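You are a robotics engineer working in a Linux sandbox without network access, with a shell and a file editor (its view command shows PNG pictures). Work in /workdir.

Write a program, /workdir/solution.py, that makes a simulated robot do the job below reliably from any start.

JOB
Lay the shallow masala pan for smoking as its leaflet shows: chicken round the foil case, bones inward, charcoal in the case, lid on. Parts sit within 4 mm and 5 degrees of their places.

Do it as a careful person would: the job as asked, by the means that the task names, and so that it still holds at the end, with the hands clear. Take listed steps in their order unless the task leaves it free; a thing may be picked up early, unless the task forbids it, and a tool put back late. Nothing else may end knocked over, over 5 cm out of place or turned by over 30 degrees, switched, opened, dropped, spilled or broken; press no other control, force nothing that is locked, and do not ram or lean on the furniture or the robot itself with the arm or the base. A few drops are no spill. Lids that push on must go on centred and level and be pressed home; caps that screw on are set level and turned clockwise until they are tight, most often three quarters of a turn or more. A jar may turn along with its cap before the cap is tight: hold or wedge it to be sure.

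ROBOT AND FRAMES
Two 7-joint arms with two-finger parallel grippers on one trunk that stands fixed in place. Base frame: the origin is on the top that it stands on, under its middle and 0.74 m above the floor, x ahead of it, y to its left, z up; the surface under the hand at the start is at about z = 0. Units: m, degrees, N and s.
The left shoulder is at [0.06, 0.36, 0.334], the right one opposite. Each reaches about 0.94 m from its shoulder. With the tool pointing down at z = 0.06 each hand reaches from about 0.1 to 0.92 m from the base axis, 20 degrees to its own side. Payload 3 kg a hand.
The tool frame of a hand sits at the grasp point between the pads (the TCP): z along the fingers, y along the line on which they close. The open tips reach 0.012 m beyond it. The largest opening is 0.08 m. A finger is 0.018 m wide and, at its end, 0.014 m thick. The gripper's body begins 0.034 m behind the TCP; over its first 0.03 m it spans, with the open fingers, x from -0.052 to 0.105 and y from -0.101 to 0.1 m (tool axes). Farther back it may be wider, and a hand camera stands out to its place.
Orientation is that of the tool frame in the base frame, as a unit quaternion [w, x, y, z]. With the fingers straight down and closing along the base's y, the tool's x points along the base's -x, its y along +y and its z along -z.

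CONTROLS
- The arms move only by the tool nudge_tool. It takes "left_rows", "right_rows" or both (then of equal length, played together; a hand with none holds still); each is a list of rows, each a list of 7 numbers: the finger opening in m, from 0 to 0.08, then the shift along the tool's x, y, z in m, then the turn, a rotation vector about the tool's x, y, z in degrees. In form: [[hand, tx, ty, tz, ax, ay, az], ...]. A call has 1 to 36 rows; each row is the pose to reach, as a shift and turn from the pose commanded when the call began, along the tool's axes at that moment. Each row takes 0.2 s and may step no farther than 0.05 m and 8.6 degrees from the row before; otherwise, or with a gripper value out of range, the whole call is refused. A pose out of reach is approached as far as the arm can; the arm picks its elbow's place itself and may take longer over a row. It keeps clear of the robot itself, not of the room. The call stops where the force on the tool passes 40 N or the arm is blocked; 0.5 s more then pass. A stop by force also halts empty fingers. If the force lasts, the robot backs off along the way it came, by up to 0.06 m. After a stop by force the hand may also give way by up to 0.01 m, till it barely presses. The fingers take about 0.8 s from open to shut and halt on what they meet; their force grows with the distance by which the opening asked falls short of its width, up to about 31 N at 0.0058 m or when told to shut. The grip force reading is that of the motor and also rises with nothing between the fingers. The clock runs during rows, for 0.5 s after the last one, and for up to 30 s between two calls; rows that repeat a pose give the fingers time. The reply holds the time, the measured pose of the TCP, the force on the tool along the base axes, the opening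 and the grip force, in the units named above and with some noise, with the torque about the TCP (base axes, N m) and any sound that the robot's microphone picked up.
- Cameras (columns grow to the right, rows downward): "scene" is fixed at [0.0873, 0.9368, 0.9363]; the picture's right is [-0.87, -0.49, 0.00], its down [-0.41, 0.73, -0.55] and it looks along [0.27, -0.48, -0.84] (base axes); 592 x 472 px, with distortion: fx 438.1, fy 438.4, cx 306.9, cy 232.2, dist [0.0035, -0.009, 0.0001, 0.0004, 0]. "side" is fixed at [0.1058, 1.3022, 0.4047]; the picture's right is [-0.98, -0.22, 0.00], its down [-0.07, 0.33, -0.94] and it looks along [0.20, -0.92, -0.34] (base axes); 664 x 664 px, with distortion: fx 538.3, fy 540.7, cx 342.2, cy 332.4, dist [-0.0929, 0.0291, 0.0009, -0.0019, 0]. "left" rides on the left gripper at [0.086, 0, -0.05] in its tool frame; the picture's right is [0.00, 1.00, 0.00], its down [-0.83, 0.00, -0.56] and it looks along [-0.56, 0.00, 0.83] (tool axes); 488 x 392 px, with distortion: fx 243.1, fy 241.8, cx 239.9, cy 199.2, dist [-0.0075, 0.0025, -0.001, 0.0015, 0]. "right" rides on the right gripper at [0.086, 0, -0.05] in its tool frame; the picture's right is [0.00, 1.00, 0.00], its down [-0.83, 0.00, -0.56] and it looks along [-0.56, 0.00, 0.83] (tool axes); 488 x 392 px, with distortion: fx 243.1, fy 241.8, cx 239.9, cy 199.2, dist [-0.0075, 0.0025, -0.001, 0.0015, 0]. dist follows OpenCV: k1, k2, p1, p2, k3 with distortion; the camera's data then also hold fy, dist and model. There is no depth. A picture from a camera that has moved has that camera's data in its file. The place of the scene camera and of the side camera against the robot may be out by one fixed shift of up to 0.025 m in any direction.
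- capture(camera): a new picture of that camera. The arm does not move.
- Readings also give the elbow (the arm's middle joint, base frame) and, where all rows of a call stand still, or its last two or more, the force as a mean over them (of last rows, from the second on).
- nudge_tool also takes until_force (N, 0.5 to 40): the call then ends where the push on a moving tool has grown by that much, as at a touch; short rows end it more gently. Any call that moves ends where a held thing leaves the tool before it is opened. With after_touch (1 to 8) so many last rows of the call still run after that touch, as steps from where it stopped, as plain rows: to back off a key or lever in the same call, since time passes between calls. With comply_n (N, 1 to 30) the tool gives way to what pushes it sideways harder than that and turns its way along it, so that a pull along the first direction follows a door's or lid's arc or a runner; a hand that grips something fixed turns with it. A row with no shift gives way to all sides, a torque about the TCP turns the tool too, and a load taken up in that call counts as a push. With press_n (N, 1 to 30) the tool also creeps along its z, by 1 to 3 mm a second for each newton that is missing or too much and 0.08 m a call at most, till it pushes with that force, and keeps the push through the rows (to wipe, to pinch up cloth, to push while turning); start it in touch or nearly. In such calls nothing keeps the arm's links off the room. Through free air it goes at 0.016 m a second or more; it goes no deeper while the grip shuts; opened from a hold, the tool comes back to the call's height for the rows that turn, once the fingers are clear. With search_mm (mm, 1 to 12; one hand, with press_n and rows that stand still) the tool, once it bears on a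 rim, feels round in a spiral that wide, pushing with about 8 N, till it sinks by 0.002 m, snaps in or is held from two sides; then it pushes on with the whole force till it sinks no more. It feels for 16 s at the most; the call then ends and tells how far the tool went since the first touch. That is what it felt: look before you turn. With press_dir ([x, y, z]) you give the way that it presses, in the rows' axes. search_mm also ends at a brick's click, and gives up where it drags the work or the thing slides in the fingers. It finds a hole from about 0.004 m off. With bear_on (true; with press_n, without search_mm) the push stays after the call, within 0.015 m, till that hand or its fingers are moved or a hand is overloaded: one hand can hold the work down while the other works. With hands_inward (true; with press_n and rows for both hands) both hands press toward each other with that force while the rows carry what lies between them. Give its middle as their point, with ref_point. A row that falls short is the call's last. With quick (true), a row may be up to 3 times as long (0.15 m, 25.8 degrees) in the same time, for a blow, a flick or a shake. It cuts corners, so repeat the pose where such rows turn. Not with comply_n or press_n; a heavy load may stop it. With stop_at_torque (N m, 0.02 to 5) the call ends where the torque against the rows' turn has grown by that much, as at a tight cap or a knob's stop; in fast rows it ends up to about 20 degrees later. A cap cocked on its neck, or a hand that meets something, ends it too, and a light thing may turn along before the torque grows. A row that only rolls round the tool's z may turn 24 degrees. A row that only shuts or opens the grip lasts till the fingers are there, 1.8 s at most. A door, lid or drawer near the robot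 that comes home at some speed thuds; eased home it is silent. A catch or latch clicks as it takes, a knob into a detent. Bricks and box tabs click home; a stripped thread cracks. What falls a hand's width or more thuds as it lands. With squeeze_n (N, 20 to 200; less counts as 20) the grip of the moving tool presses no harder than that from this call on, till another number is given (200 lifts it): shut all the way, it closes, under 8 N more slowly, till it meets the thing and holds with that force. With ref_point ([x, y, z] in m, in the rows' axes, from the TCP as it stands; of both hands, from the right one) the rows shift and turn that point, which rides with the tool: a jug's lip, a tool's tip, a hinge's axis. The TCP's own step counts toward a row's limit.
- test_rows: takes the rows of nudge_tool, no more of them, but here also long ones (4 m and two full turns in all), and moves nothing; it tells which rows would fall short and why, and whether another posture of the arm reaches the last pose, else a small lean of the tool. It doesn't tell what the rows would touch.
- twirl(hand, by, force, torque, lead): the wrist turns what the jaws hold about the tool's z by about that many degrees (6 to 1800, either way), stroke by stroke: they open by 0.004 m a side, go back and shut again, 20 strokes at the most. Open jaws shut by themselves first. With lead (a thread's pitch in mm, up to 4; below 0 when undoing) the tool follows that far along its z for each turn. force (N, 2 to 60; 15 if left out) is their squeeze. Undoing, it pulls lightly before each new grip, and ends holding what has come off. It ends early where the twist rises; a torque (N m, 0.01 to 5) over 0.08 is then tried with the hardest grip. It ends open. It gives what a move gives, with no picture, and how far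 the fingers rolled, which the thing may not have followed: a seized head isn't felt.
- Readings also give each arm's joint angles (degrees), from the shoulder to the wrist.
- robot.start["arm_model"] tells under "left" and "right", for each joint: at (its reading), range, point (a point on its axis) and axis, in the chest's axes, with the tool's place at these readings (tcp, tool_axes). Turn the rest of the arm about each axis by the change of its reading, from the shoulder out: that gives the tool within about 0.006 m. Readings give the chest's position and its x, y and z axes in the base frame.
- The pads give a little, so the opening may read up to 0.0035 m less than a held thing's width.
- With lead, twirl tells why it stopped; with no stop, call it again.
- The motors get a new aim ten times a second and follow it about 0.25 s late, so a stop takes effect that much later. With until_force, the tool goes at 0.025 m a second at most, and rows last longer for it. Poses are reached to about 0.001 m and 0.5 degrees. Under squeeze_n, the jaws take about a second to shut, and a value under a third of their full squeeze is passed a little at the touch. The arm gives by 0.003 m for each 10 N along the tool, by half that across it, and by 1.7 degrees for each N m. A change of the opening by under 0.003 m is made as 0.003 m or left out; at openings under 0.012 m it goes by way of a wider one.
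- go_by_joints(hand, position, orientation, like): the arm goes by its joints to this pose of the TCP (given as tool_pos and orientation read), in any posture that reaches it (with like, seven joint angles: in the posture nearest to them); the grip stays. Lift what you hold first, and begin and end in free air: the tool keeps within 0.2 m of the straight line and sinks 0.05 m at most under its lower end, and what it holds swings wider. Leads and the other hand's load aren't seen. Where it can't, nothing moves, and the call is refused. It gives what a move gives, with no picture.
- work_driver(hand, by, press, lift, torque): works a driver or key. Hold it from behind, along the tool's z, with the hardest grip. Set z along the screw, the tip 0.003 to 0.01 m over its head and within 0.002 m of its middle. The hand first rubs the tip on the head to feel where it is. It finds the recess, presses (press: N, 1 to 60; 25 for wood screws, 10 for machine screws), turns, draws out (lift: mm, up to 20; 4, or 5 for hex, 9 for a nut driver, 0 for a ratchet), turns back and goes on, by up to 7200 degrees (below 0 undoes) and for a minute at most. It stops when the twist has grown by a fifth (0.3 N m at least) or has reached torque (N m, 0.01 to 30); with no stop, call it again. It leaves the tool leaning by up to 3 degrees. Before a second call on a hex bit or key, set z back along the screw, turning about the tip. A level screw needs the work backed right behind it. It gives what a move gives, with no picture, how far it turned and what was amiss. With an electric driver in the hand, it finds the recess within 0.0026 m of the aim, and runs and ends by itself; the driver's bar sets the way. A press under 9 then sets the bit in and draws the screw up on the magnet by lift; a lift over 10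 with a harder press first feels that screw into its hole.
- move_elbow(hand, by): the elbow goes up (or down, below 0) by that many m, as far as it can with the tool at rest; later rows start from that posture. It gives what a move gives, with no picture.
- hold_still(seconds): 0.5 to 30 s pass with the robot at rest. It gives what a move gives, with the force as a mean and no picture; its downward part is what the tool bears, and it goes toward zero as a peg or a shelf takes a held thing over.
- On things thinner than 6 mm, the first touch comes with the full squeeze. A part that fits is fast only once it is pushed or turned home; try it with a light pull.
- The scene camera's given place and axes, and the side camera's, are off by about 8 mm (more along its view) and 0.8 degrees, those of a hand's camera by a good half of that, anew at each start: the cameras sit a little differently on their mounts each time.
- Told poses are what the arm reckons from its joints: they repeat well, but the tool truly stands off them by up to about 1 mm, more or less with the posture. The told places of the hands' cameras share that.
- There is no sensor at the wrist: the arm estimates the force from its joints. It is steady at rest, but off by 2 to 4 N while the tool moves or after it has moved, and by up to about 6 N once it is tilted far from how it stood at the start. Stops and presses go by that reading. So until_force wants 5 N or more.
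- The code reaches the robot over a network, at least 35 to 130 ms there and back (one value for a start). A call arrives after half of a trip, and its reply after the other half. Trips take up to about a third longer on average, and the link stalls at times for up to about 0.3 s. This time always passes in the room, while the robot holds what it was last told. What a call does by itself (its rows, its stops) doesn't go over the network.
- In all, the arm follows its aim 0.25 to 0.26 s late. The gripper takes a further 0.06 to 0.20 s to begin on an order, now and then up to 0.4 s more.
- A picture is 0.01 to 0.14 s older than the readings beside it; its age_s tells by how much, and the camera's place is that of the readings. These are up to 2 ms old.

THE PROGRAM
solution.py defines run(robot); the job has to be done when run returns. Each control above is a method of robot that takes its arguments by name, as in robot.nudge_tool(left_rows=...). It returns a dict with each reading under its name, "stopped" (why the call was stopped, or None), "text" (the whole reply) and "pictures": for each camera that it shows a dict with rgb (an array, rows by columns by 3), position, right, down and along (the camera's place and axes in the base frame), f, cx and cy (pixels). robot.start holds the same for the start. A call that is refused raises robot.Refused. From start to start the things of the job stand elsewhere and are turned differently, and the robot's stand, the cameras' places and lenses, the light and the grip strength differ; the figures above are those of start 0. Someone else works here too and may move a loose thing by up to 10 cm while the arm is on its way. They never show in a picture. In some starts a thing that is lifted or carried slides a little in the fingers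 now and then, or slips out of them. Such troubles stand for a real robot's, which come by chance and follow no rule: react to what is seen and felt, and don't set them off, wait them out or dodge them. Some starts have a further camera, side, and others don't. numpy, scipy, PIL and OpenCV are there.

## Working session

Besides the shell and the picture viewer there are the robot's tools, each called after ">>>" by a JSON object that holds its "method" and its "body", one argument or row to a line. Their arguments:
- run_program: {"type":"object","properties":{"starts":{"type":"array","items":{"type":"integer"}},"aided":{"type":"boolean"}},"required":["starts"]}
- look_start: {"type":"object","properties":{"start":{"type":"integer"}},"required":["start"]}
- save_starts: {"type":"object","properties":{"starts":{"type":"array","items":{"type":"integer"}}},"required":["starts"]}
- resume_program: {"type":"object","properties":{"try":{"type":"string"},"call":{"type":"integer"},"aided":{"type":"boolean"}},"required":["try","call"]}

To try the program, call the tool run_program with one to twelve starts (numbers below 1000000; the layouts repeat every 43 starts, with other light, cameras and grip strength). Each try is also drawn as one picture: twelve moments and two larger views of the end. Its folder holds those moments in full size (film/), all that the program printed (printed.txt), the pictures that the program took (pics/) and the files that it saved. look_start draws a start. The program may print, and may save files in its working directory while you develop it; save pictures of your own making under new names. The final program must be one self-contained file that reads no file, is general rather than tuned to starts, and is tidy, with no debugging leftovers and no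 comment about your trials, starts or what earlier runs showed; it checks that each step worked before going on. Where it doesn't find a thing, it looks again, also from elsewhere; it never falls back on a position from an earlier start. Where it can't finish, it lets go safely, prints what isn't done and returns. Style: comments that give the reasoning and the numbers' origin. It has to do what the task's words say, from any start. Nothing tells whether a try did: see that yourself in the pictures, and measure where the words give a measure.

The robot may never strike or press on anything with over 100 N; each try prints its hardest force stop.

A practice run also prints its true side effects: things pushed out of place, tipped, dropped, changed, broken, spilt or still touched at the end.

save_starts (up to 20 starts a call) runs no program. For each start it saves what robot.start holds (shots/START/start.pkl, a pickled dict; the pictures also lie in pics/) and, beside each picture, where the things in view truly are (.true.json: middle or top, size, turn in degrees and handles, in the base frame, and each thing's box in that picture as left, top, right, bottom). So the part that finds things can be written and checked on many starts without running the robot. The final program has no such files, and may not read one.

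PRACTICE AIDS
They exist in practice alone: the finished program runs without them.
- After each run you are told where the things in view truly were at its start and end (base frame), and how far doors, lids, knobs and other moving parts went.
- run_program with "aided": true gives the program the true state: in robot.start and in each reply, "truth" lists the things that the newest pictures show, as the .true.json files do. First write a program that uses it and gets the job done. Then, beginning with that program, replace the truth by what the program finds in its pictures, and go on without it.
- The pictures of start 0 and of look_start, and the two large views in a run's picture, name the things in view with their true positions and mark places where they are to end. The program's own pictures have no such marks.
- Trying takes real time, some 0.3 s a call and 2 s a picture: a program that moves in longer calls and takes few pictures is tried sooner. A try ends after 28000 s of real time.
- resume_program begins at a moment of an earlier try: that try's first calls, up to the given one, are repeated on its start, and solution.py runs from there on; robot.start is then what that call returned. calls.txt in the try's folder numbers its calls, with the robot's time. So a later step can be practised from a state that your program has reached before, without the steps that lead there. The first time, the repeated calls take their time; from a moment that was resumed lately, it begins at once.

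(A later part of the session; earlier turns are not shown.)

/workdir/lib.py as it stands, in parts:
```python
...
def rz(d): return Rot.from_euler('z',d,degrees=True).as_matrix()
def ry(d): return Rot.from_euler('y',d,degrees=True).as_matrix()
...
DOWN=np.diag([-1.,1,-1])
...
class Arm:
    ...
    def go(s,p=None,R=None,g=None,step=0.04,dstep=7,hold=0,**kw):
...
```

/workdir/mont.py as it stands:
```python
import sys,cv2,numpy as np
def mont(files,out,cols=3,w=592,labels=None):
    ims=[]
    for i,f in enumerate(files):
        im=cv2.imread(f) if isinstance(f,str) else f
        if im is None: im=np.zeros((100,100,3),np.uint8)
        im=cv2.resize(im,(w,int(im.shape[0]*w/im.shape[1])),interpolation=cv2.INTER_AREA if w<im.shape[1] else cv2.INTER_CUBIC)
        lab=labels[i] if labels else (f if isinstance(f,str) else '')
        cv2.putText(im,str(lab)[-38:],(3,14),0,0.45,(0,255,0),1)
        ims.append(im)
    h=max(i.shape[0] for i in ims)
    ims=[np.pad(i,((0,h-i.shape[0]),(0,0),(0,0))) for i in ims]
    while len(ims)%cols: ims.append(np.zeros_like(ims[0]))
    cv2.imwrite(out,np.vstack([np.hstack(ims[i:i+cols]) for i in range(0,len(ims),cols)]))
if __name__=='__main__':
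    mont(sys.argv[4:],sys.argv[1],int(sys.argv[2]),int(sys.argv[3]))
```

>>> {"method": "run_program", "body": {
  "starts": [1],
  "aided": true
}}

```text
start 1: the program ran to its end; ended at 21 s after 22 calls; force stops 0; side effects: none; picture: runs/005_start1/film.png
truly, at the start (base frame, m): shallow masala pan middle [0.303, 0.458, 0.038], turned -1.0 degrees; marinated drumstick middle [0.227, 0.814, 0.019], turned -2.0 degrees; marinated drumstick middle [0.229, 0.746, 0.019], turned -2.0 degrees; marinated thigh chunk middle [0.23, 0.678, 0.02], turned -2.0 degrees; marinated drumstick middle [0.325, 0.817, 0.019], turned 2.0 degrees; marinated drumstick middle [0.327, 0.749, 0.019], turned 2.0 degrees; marinated thigh chunk middle [0.328, 0.681, 0.02], turned 2.0 degrees; marinated drumstick middle [0.423, 0.82, 0.019], turned 6.0 degrees; marinated drumstick middle [0.425, 0.752, 0.019], turned 6.0 degrees; marinated thigh chunk middle [0.426, 0.684, 0.02], turned 6.0 degrees; pleated foil case middle [0.49, 0.121, 0.015], turned -113.0 degrees; charcoal chunk middle [0.509, 0.343, 0.012], turned 102.0 degrees; domed pan lid middle [0.304, 0.179, 0.029], turned -88.0 degrees; green tikka cube middle [0.446, -0.055, 0.026], turned -83.0 degrees; smoking leaflet middle [0.627, 0.653, 0.133], turned -89.0 degrees; green tikka cube middle [0.446, -0.125, 0.026], turned -97.0 degrees
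truly, at the end (base frame, m): shallow masala pan middle [0.303, 0.458, 0.038], turned -1.0 degrees; marinated drumstick middle [0.227, 0.814, 0.019], turned -2.0 degrees; marinated drumstick middle [0.229, 0.746, 0.019], turned -2.0 degrees; marinated thigh chunk middle [0.23, 0.678, 0.02], turned -2.0 degrees; marinated drumstick middle [0.325, 0.817, 0.019], turned 2.0 degrees; marinated drumstick middle [0.327, 0.749, 0.019], turned 2.0 degrees; marinated thigh chunk middle [0.328, 0.681, 0.02], turned 2.0 degrees; marinated drumstick middle [0.423, 0.82, 0.019], turned 6.0 degrees; marinated drumstick middle [0.425, 0.752, 0.019], turned 6.0 degrees; marinated thigh chunk middle [0.426, 0.684, 0.02], turned 6.0 degrees; pleated foil case middle [0.49, 0.121, 0.015], turned -113.0 degrees; charcoal chunk middle [0.509, 0.343, 0.012], turned 102.0 degrees; domed pan lid middle [0.304, 0.179, 0.029], turned -88.0 degrees; smoking leaflet middle [0.627, 0.653, 0.133], turned -89.0 degrees; steel chicken tray middle [0.326, 0.747, 0.006], turned -88.0 degrees; green tikka cube middle [0.446, -0.055, 0.026], turned -83.0 degrees
truly, parts that move: light switch rocker turns from -7 (shut) to 7 (open) degrees: 7 at the start, 7 to 7 on the way, 7 at the end; door lever turns from 0 (shut) to 40 (open) degrees: -0 at the start, -0 to -0 on the way, -0 at the end
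] [ 0.15  0.3  -0.21] F [0.6, 0.5, -1.9] w 0.0799 0.1 None [-21.0, -11.5, -16.8, 143.7, 16.1, 32.6, -50.7] []
left go [0.6234 0.803  0.2492] err mm [ 0.5 -0.3 -0.7] [-0.2   0.23 -0.16] F [0.1, -0.6, -1.0] w 0.0799 0.1 None [-25.8, 27.1, -16.5, 100.1, 38.9, 39.6, -66.8] []
left go [0.6234 0.703  0.2492] err mm [-0.1 -0.8 -0.5] [ 0.14 -0.13 -0.09] F [0.4, -0.2, -2.3] w 0.0799 0.2 None [-17.8, 17.1, -15.0, 115.8, 37.0, 29.9, -60.9] []
left go [0.6234 0.603  0.2492] err mm [ 0.1 -0.6 -0.5] [ 0.14 -0.02 -0.09] F [-0.4, 0.8, -2.1] w 0.0799 0.1 None [-9.9, 9.6, -13.1, 127.2, 32.5, 22.2, -50.4] []
left go [0.6234 0.503  0.2492] err mm [ 0.4  0.  -0.1] [ 0.14 -0.13 -0.09] F [-0.3, -0.6, -1.7] w 0.0799 0.1 None [-2.1, 4.5, -11.0, 135.3, 23.8, 16.1, -34.5] []
left go [0.5838 0.603  0.1741] err mm [-0.1 -0.4 -0.9] [ 0.03 -0.02 -0.11] F [0.3, -1.0, -0.3] w 0.0799 0.1 None [-15.8, 13.9, -6.1, 132.9, 50.9, 13.8, -69.2] []
left go [0.5838 0.703  0.1741] err mm [0.2 0.  0.1] [ 0.03 -0.02 -0.11] F [0.8, -0.6, -1.8] w 0.0799 0.0 None [-23.4, 20.3, -9.3, 122.1, 48.7, 22.2, -74.7] []
left go [0.5838 0.803  0.1741] err mm [ 0.4 -0.2 -0.8] [ 0.03 -0.02 -0.11] F [-0.3, 0.1, -2.1] w 0.0799 0.1 None [-30.6, 29.0, -11.6, 107.8, 46.1, 31.1, -77.5] []
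left go [0.5576 0.753  0.0996] err mm [ 0.3 -0.3 -0.2] [ 0.11 -0.06  0.01] F [0.6, 0.6, -1.8] w 0.0799 0.0 None [-21.5, 32.5, -17.2, 113.8, 34.5, 29.2, -64.9] []
left go [0.5576 0.553  0.0996] err mm [-0.2 -0.2 -0.2] [ 0.11 -0.06  0.01] F [0.4, 0.0, -3.0] w 0.0799 0.0 None [-1.9, 20.1, -15.9, 136.1, 34.9, 15.4, -49.4] []
left go [0.4  0.55 0.25] err mm [-0.2  0.2 -0.5] [ 0.   -0.11  0.  ] F [-0.8, 0.2, -3.5] w 0.0799 0.2 None [-1.7, -23.4, -28.3, 153.7, -14.6, 48.1, -18.1] []
clock: 20.7
left_tool_pos: [0.3998, 0.5502, 0.2495]
left_orientation: [0.001, 0.0, 1.0, 0.0]
left_ft_force: [-0.8, 0.2, -3.5]
left_torque: [0.0, -0.15, -0.18]
left_grip_width: 0.0799
left_grasp_force: 0.2
left_joint angles: [-1.7, -23.4, -28.3, 153.7, -14.6, 48.1, -18.1]
left_elbow: [-0.0, 0.397, 0.653]
right_tool_pos: [0.6358, 0.0035, 0.3136]
right_orientation: [-0.001, 0.0, 1.0, 0.0]
right_ft_force: [0.9, 0.7, 0.1]
right_torque: [-0.02, 0.04, -0.02]
right_grip_width: 0.0799
right_grasp_force: 0.0
right_joint angles: [27.9, 24.6, 5.4, 87.4, -2.4, 68.2, 33.6]
right_elbow: [0.239, -0.257, 0.5871]
left joints allow a turn about the tool's z of: [220.0, -150.0]
chest position: [0.0, -0.0001, 0.334]
chest axes: [[1.0, 0.0001, 0.0], [-0.0001, 1.0, 0.0], [0.0, 0.0, 1.0]]
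```

```bash
cd /workdir; ls runs/005_start1 runs/005_start1/pics; cat runs/005_start1/calls.txt | head -8; python3 mont.py v/a.png 2 976 $(ls runs/005_start1/pics/*left.png | sed -n 2,5p); python3 mont.py v/b.png 2 976 $(ls runs/005_start1/pics/*left.png | sed -n 6,11p)
```

```text
runs/005_start1:
calls.txt
film
film.png
pics
printed.txt
solution.py

runs/005_start1/pics:
000_left.json
000_left.png
000_right.json
000_right.png
000_scene.json
000_scene.png
000_side.json
000_side.png
003_left.json
003_left.png
006_left.json
006_left.png
008_left.json
008_left.png
010_left.json
010_left.png
012_left.json
012_left.png
015_left.json
015_left.png
017_left.json
017_left.png
019_left.json
019_left.png
021_left.json
021_left.png
024_left.json
024_left.png
1 1.6 s nudge_tool
2 3.0 s nudge_tool
3 3.1 s capture
4 5.2 s nudge_tool
5 5.3 s capture
6 6.7 s nudge_tool
7 6.9 s capture
8 8.3 s nudge_tool
```

View /workdir/v/a.png

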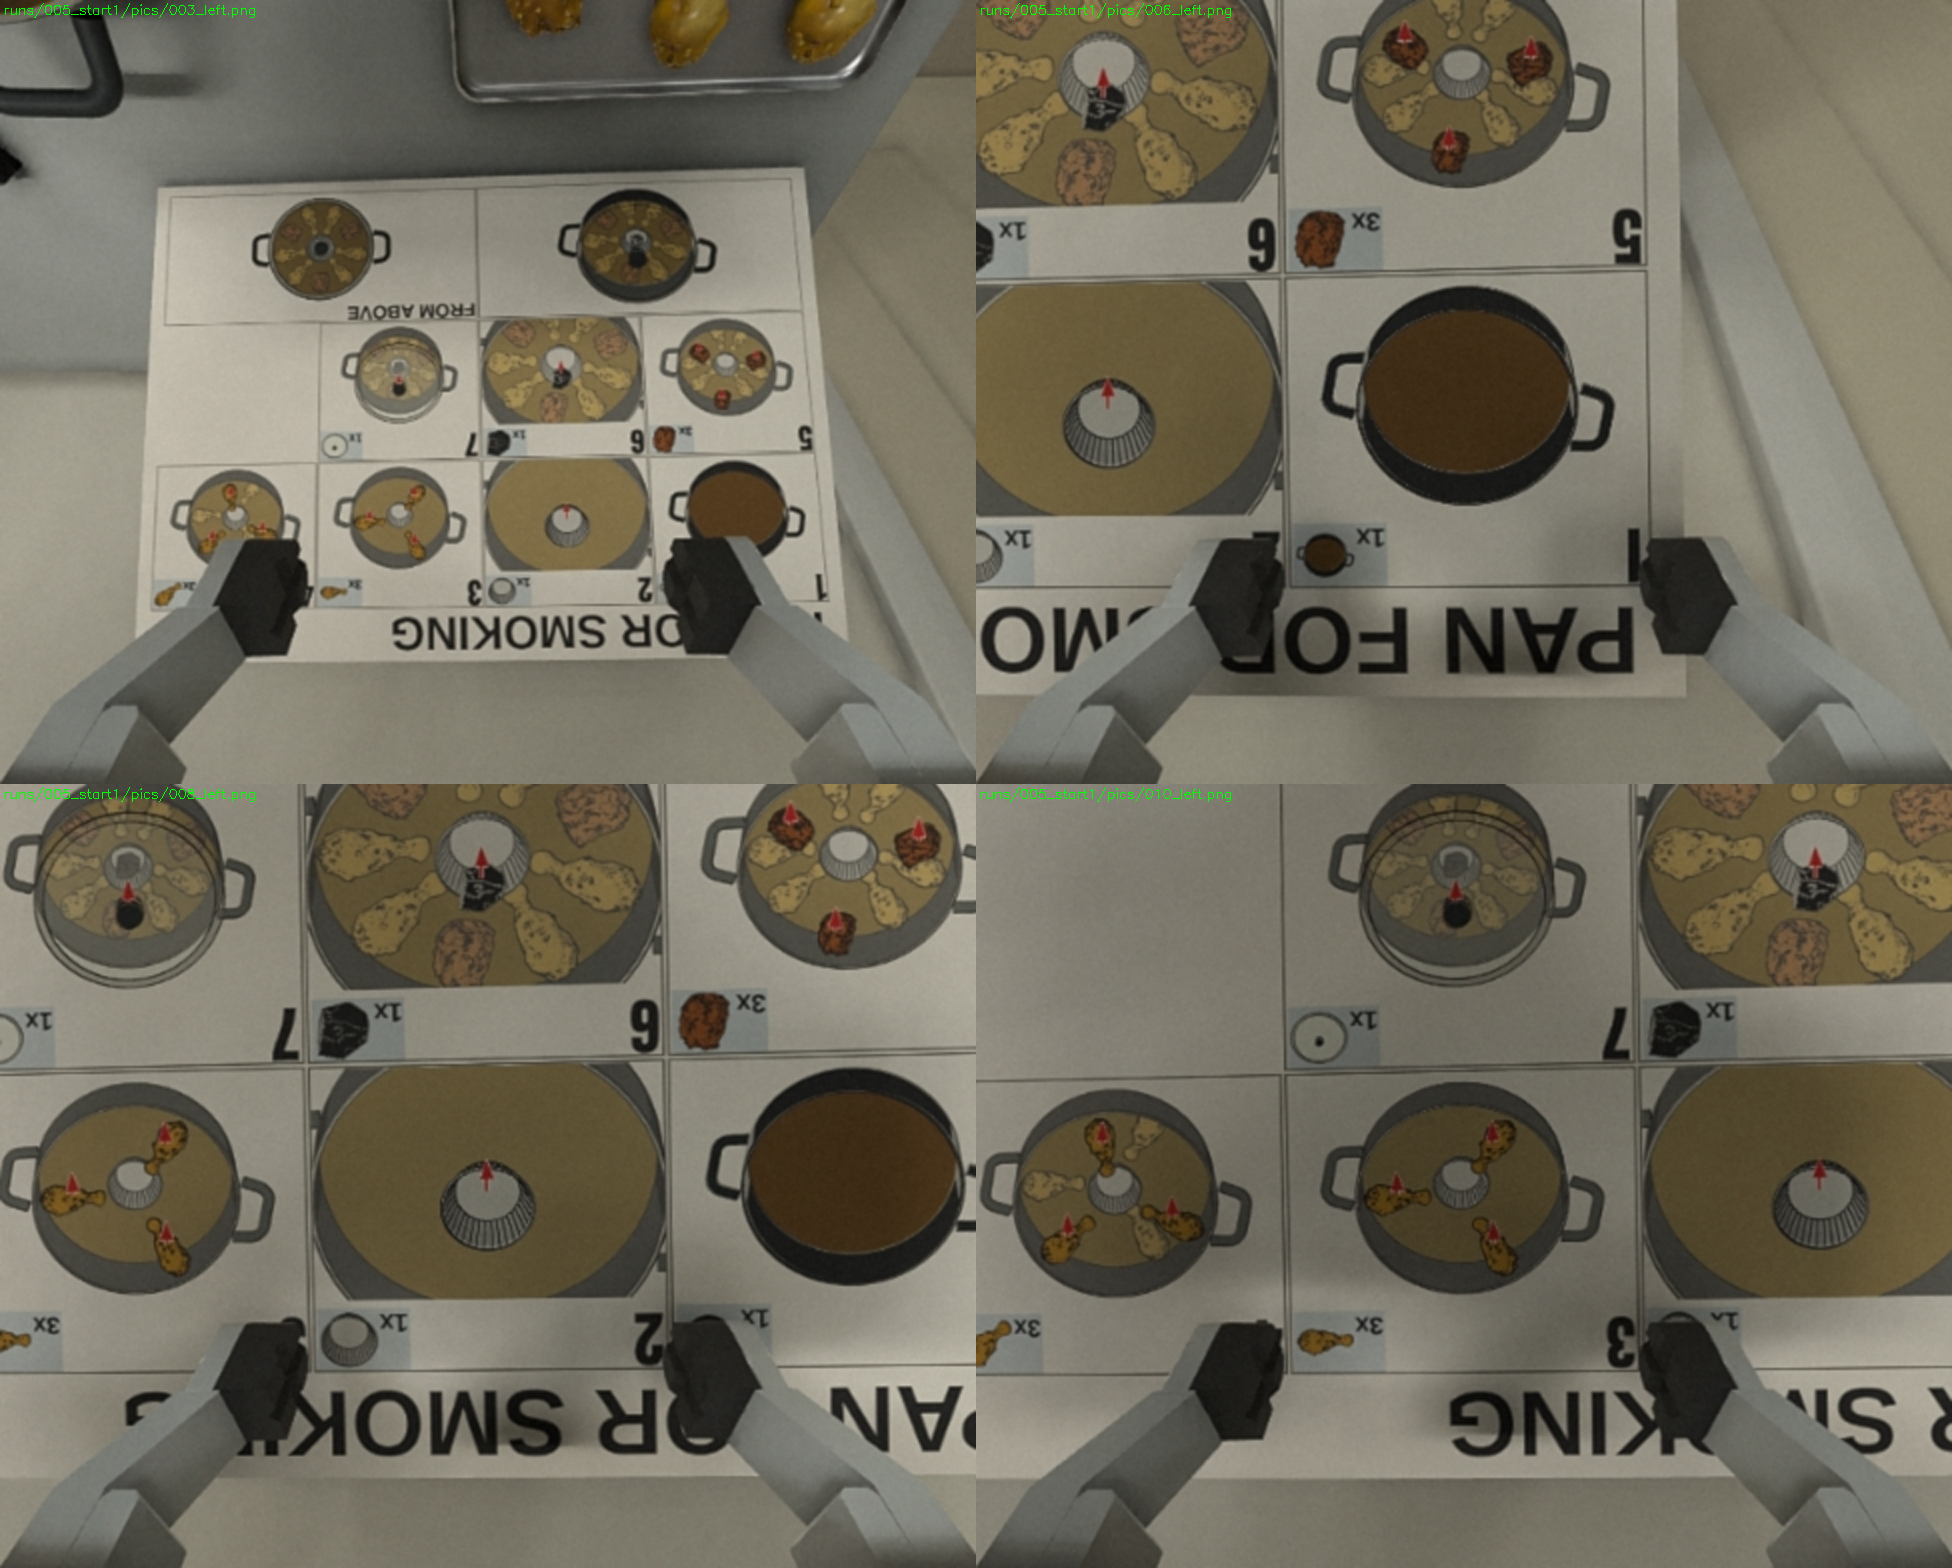

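View /workdir/runs/005_start1/film.png

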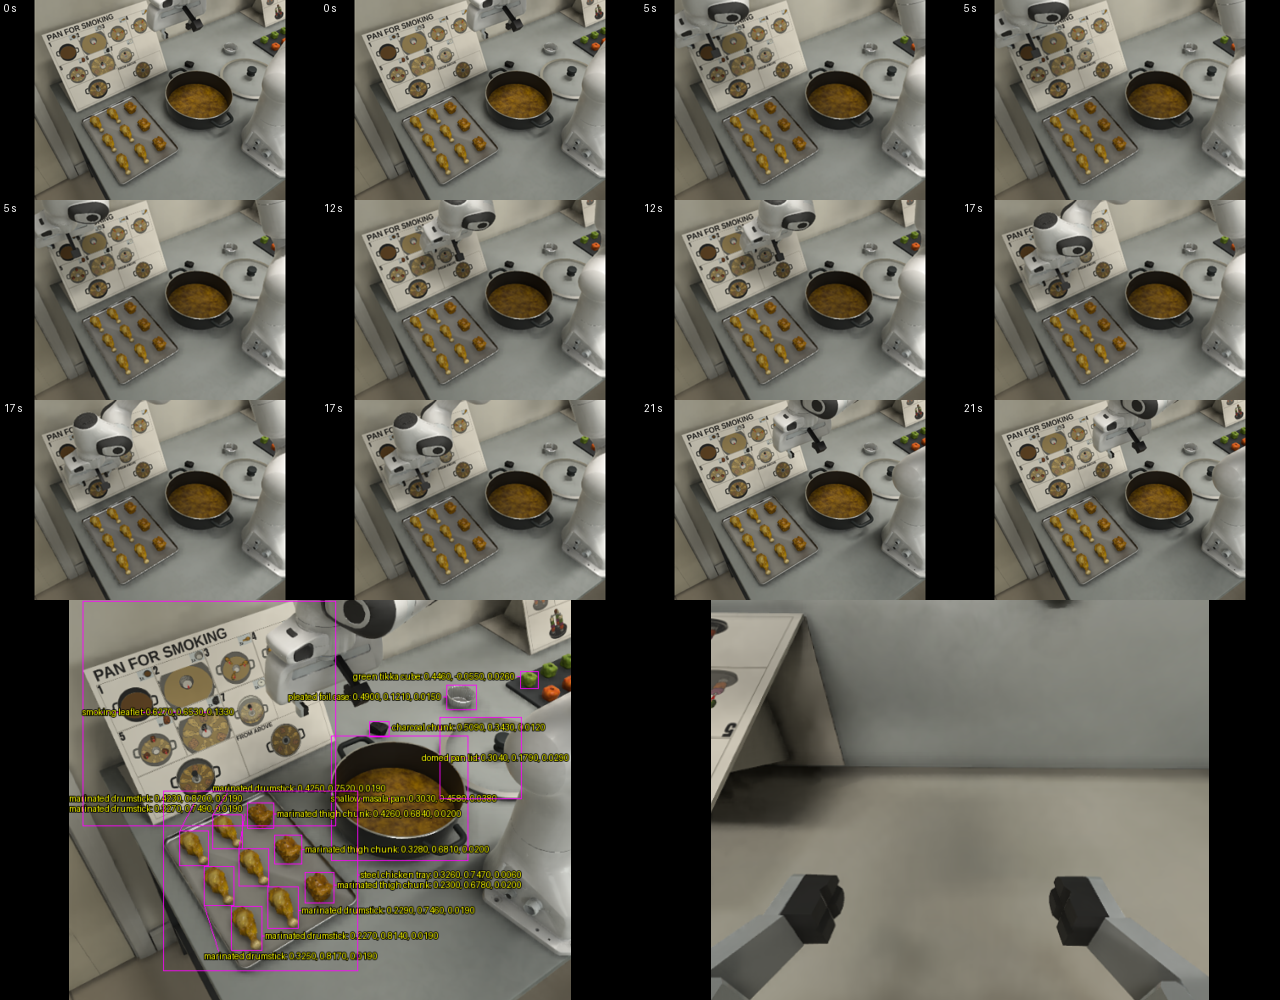

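```bash
cd /workdir; python3 - <<'E'
import cv2,numpy as np
from mont import mont
ims=[cv2.rotate(cv2.imread(f'runs/005_start1/pics/{n}_left.png'),cv2.ROTATE_180)[60:392,80:420] for n in ('024','021','017','019')]
ims=[np.clip(i*1.5,0,255).astype(np.uint8) for i in ims]
mont(ims,'v/a.png',2,900)
E
```

```text
(no output)
```

View /workdir/v/a.png

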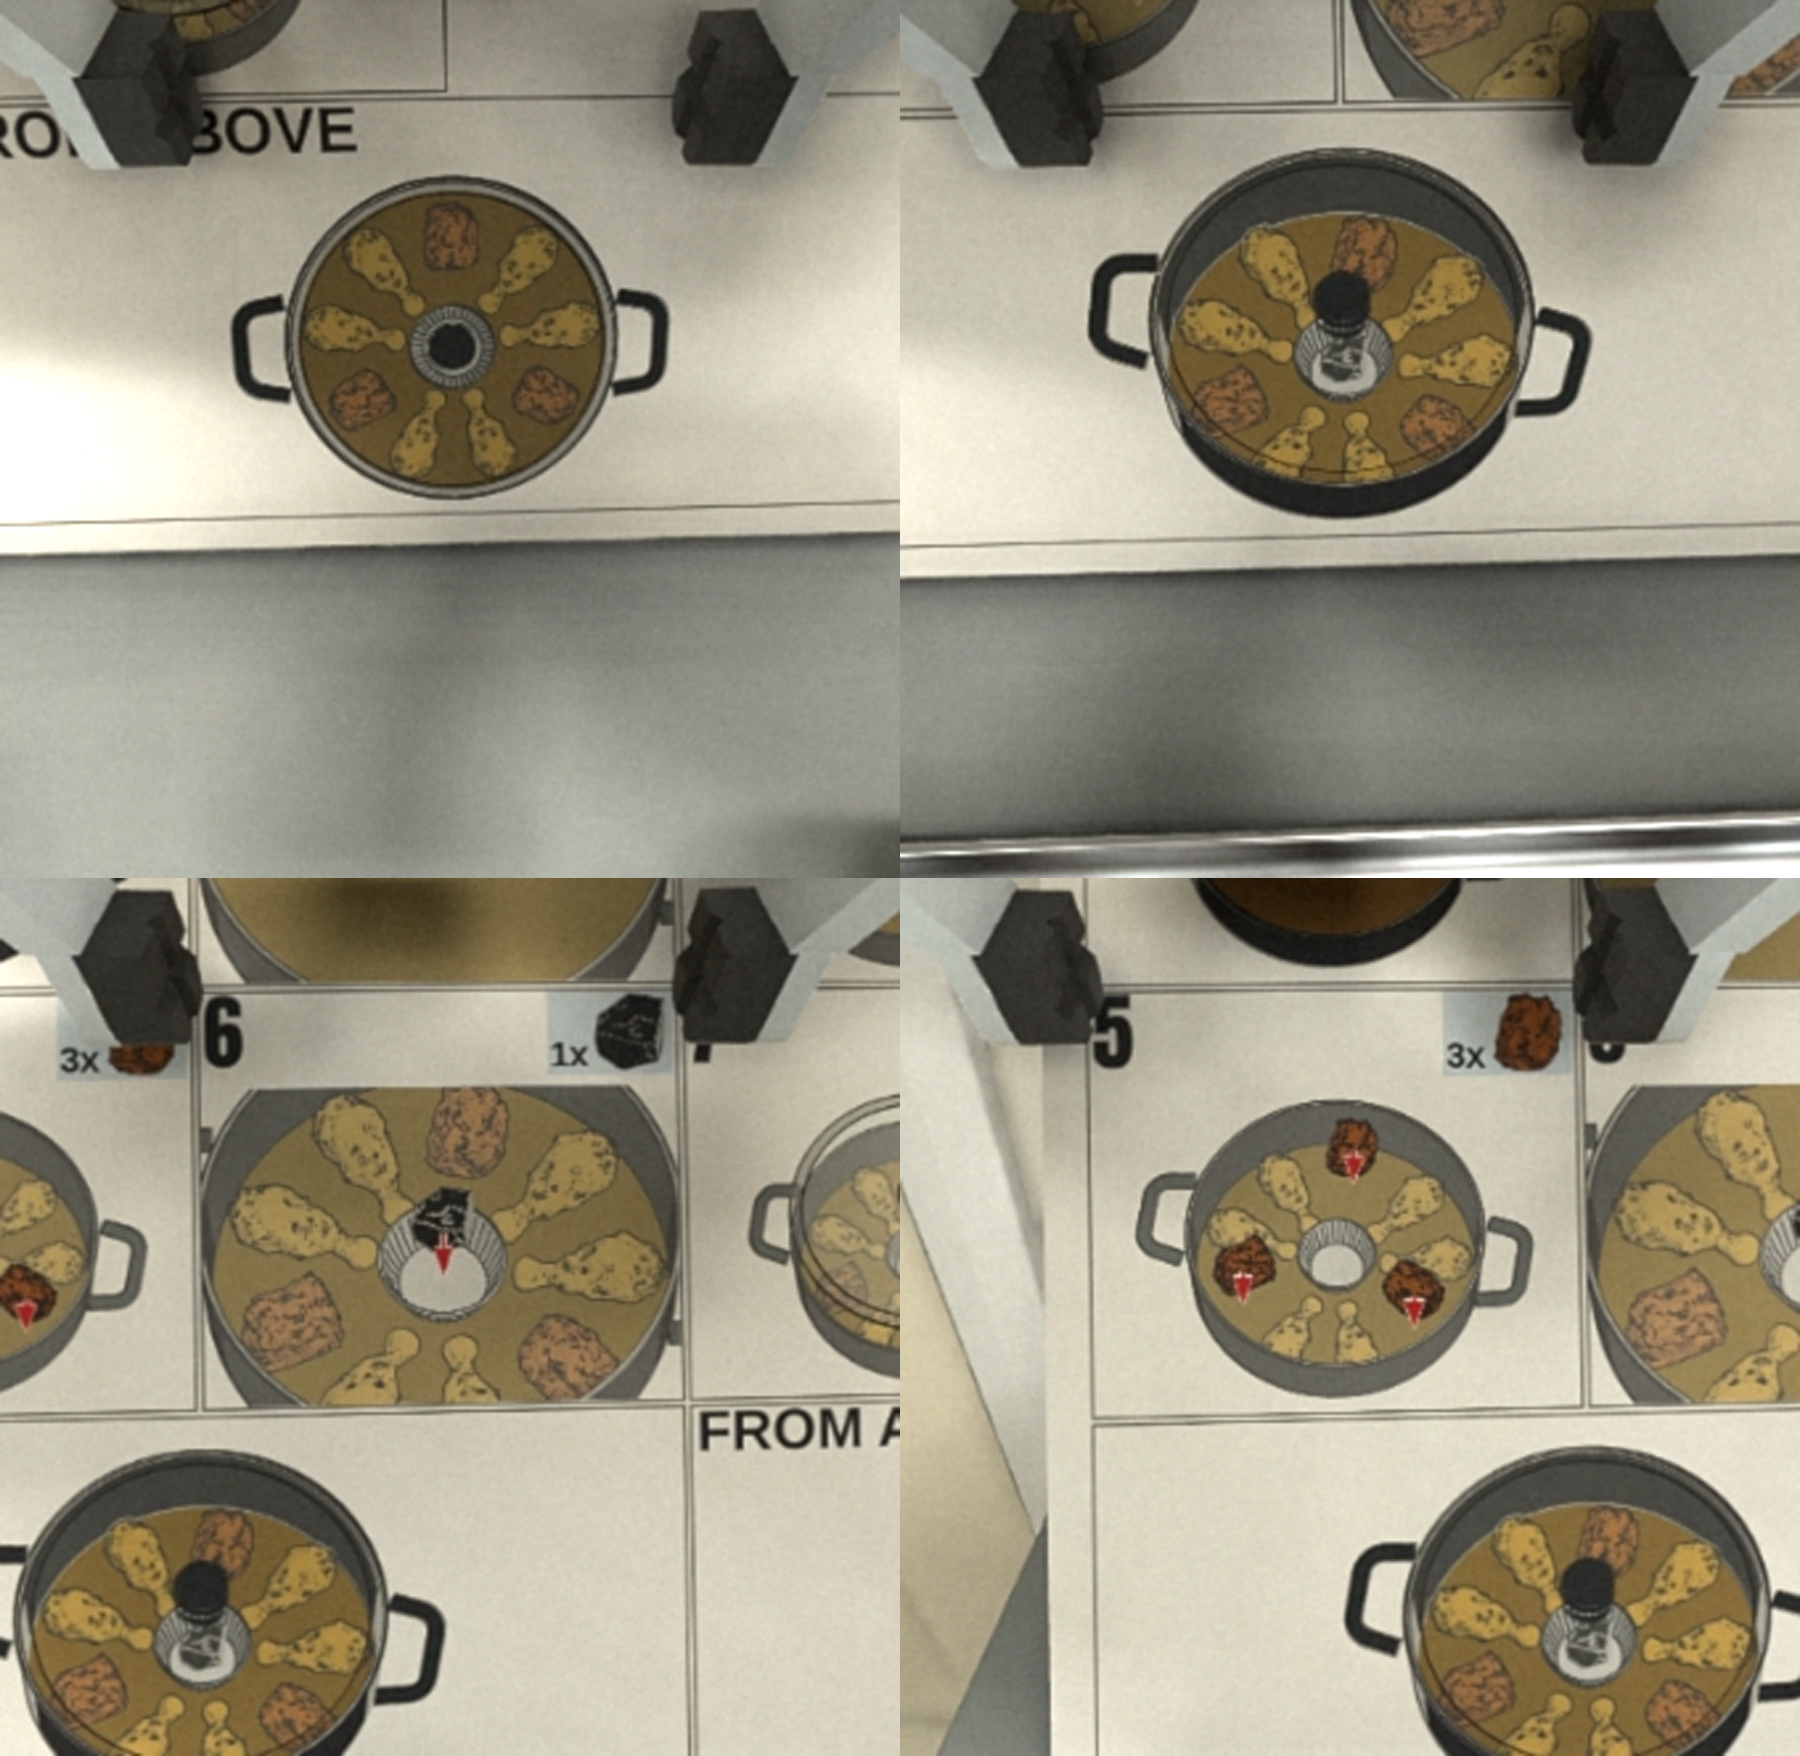

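```bash
cd /workdir; cat lib.py > solution.py; cat >> solution.py <<'E'
def run(robot):
    L=Arm(robot,'left')
    n=np.array([0.884,0,-0.467]); up=np.array([0.467,0,0.884])
    def P(u,v): return np.array([0.53+(1-v/0.3)*0.14,0.863-u,0.265*(1-v/0.3)])
    def view(C,tilt,off):
        R=ry(-tilt)@DOWN
        c=R@np.array([0.086,0,-0.05])
        tcp=C-n*0.019-up*(c@up)-up*off
        r=L.go(tcp,R,hold=2)
        robot.capture(camera='left')
    L.go([0.45,0.65,0.25],ry(-30)@DOWN)
    for u,v in ((0.16,0.16),(0.26,0.16),(0.26,0.075),(0.36,0.075),(0.31,0.25),(0.313,0.247),(0.11,0.25),(0.113,0.247),(0.163,0.158)):
        view(P(u,v),58,0.025)
    L.go([0.45,0.65,0.25],ry(-30)@DOWN)
    def look(C,yaw,d,tilt=0):
        R=rz(yaw)@ry(tilt)@DOWN
        cam=np.array(C)-R@np.array([-0.562,0,0.827])*d
        L.go(cam-R@np.array([0.086,0,-0.05]),R,hold=2); robot.capture(camera='left')
    look([0.326,0.747,0.02],0,0.30,20)
    look([0.327,0.749,0.02],0,0.15,0)
    look([0.328,0.681,0.02],0,0.15,0)
    look([0.328,0.70,0.02],0,0.15,25)
    L.go([0.35,0.6,0.25],DOWN)
    look([0.303,0.458,0.04],0,0.27,25)
    look([0.303,0.458,0.04],0,0.27,0)
    look([0.509,0.343,0.012],0,0.17,10)
    look([0.49,0.121,0.015],0,0.17,0)
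    look([0.304,0.179,0.03],0,0.27,20)
    L.go([0.40,0.4,0.25],DOWN)
E
```

```text
(no output)
```

>>> {"method": "run_program", "body": {
  "starts": [1],
  "aided": true
}}

```text
start 1: the program ran to its end; ended at 43 s after 40 calls; force stops 0; side effects: none; picture: runs/006_start1/film.png
truly, at the start (base frame, m): shallow masala pan middle [0.303, 0.458, 0.038], turned -1.0 degrees; marinated drumstick middle [0.227, 0.814, 0.019], turned -2.0 degrees; marinated drumstick middle [0.229, 0.746, 0.019], turned -2.0 degrees; marinated thigh chunk middle [0.23, 0.678, 0.02], turned -2.0 degrees; marinated drumstick middle [0.325, 0.817, 0.019], turned 2.0 degrees; marinated drumstick middle [0.327, 0.749, 0.019], turned 2.0 degrees; marinated thigh chunk middle [0.328, 0.681, 0.02], turned 2.0 degrees; marinated drumstick middle [0.423, 0.82, 0.019], turned 6.0 degrees; marinated drumstick middle [0.425, 0.752, 0.019], turned 6.0 degrees; marinated thigh chunk middle [0.426, 0.684, 0.02], turned 6.0 degrees; pleated foil case middle [0.49, 0.121, 0.015], turned -113.0 degrees; charcoal chunk middle [0.509, 0.343, 0.012], turned 102.0 degrees; domed pan lid middle [0.304, 0.179, 0.029], turned -88.0 degrees; green tikka cube middle [0.446, -0.055, 0.026], turned -83.0 degrees; smoking leaflet middle [0.627, 0.653, 0.133], turned -89.0 degrees; green tikka cube middle [0.446, -0.125, 0.026], turned -97.0 degrees
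truly, at the end (base frame, m): shallow masala pan middle [0.303, 0.458, 0.038], turned -1.0 degrees; marinated drumstick middle [0.227, 0.814, 0.019], turned -2.0 degrees; marinated drumstick middle [0.229, 0.746, 0.019], turned -2.0 degrees; marinated thigh chunk middle [0.23, 0.678, 0.02], turned -2.0 degrees; marinated drumstick middle [0.325, 0.817, 0.019], turned 2.0 degrees; marinated drumstick middle [0.327, 0.749, 0.019], turned 2.0 degrees; marinated thigh chunk middle [0.328, 0.681, 0.02], turned 2.0 degrees; marinated drumstick middle [0.423, 0.82, 0.019], turned 6.0 degrees; marinated drumstick middle [0.425, 0.752, 0.019], turned 6.0 degrees; marinated thigh chunk middle [0.426, 0.684, 0.02], turned 6.0 degrees; pleated foil case middle [0.49, 0.121, 0.015], turned -113.0 degrees; charcoal chunk middle [0.509, 0.343, 0.012], turned 102.0 degrees; domed pan lid middle [0.304, 0.179, 0.029], turned -88.0 degrees; green tikka cube middle [0.446, -0.055, 0.026], turned -83.0 degrees; green tikka cube middle [0.446, -0.125, 0.026], turned -97.0 degrees; smoking leaflet middle [0.627, 0.653, 0.133], turned -89.0 degrees
truly, parts that move: light switch rocker turns from -7 (shut) to 7 (open) degrees: 7 at the start, 7 to 7 on the way, 7 at the end
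] F [-1.4, -2.4, -2.6] w 0.0799 0.1 None [13.0, 22.8, -35.5, 139.4, 144.8, 44.7, -152.6] []
left go [0.5632 0.753  0.1035] err mm [ 0.2 -0.3 -0.6] [ 0.   -0.15  0.  ] F [0.3, -1.0, -2.4] w 0.0799 0.1 None [-5.7, 39.0, -40.3, 120.2, 123.0, 57.1, -136.7] []
left go [0.5646 0.75   0.1062] err mm [-0.   0.  -0.7] [ 0.   -0.15  0.  ] F [-0.6, 0.3, -2.5] w 0.0799 0.1 None [-5.3, 38.4, -40.4, 120.5, 123.0, 56.6, -136.7] []
left go [0.6062 0.7    0.1848] err mm [ 0.4  0.  -0. ] [ 0.   -0.05  0.  ] F [1.2, -0.2, -1.3] w 0.0799 0.2 None [3.5, 26.6, -41.2, 122.4, 119.0, 44.8, -130.7] []
left go [0.45 0.65 0.25] err mm [-0.2 -0.8 -0.8] [-0.22  0.09 -0.06] F [0.6, 0.2, -0.2] w 0.0799 0.1 None [-2.0, -12.3, -35.3, 150.8, 36.3, 18.8, -70.6] []
left go [0.3161 0.747  0.2344] err mm [ 0.3 -0.3 -0.1] [ 0.23  0.04 -0.04] F [-1.3, 1.3, -2.3] w 0.0799 0.0 None [-22.5, 0.1, -28.7, 132.4, -17.7, 61.4, -40.8] []
left go [0.3287 0.749  0.094 ] err mm [0.5 0.2 0.1] [ 0.11  0.34 -0.23] F [2.4, 1.2, -1.6] w 0.0799 0.2 None [-31.1, 15.4, -22.2, 142.2, 13.4, 24.2, -65.0] []
left go [0.3297 0.681  0.094 ] err mm [ 0.  -0.1 -0.5] [ 0.11  0.34 -0.23] F [-1.2, 1.3, -1.5] w 0.0799 0.0 None [-25.2, 8.8, -22.8, 152.3, 9.2, 19.9, -56.6] []
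left go [0.3608 0.7    0.0864] err mm [ 0.3 -0.3  0.1] [0.02 0.29 0.11] F [0.2, 2.0, -2.5] w 0.0799 0.1 None [-14.9, 21.6, -27.9, 132.8, -9.4, 47.2, -35.0] []
left go [0.35 0.6  0.25] err mm [ 0.1 -0.9 -0.2] [ 0.11 -0.11 -0.11] F [-0.9, 1.0, -2.2] w 0.0799 0.0 None [-13.9, -26.0, -26.6, 155.9, -15.2, 48.6, -28.1] []
left go [0.3167 0.458  0.2248] err mm [-0.1  0.9 -0.4] [0.   0.07 0.  ] F [1.7, 1.0, -1.8] w 0.0799 0.1 None [-6.8, -24.7, -10.1, 158.3, -11.1, 70.9, -9.1] []
left go [0.2373 0.458  0.2133] err mm [23.4 -0.3  3.2] [ 0.    7.34 -0.11] F [0.4, -0.1, -1.7] w 0.0799 0.1 None [22.4, -74.9, -55.2, 173.9, -51.9, 85.4, 16.8] []
left go [0.5153 0.343  0.1029] err mm [-0.3  0.5 -0.9] [0.13 0.33 0.22] F [2.0, 2.3, -2.4] w 0.0799 0.0 None [107.7, -44.5, -108.3, 134.7, -53.5, 56.6, 39.0] []
left go [0.4805 0.121  0.1056] err mm [ 0.2  0.5 -0.7] [0.   0.34 0.34] F [0.4, 0.9, -1.7] w 0.0799 0.0 None [135.6, -42.7, -110.1, 135.5, -60.9, 46.6, 70.6] []
left go [0.3015 0.179  0.2153] err mm [ 0.6  0.6 -0.4] [0.02 0.04 0.11] F [0.2, 1.9, -2.3] w 0.0799 0.0 None [95.7, -53.2, -68.2, 157.1, -35.6, 71.7, 64.5] []
left go [0.4  0.4  0.25] err mm [-0.4  0.8 -0.3] [-0.11  0.34 -0.23] F [1.3, -0.8, -2.4] w 0.0799 0.1 None [60.9, -69.1, -65.1, 156.0, -59.0, 80.5, 38.7] []
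```

```bash
cd /workdir; ls runs/006_start1/pics/*left.png | xargs -n1 basename | tr '\n' ' '; python3 mont.py v/a.png 3 600 $(ls runs/006_start1/pics/*left.png | sed -n 11,19p)
```

```text
000_left.png 003_left.png 006_left.png 008_left.png 010_left.png 013_left.png 015_left.png 017_left.png 020_left.png 022_left.png 026_left.png 028_left.png 030_left.png 033_left.png 036_left.png 039_left.png 041_left.png 044_left.png 046_left.png 
```

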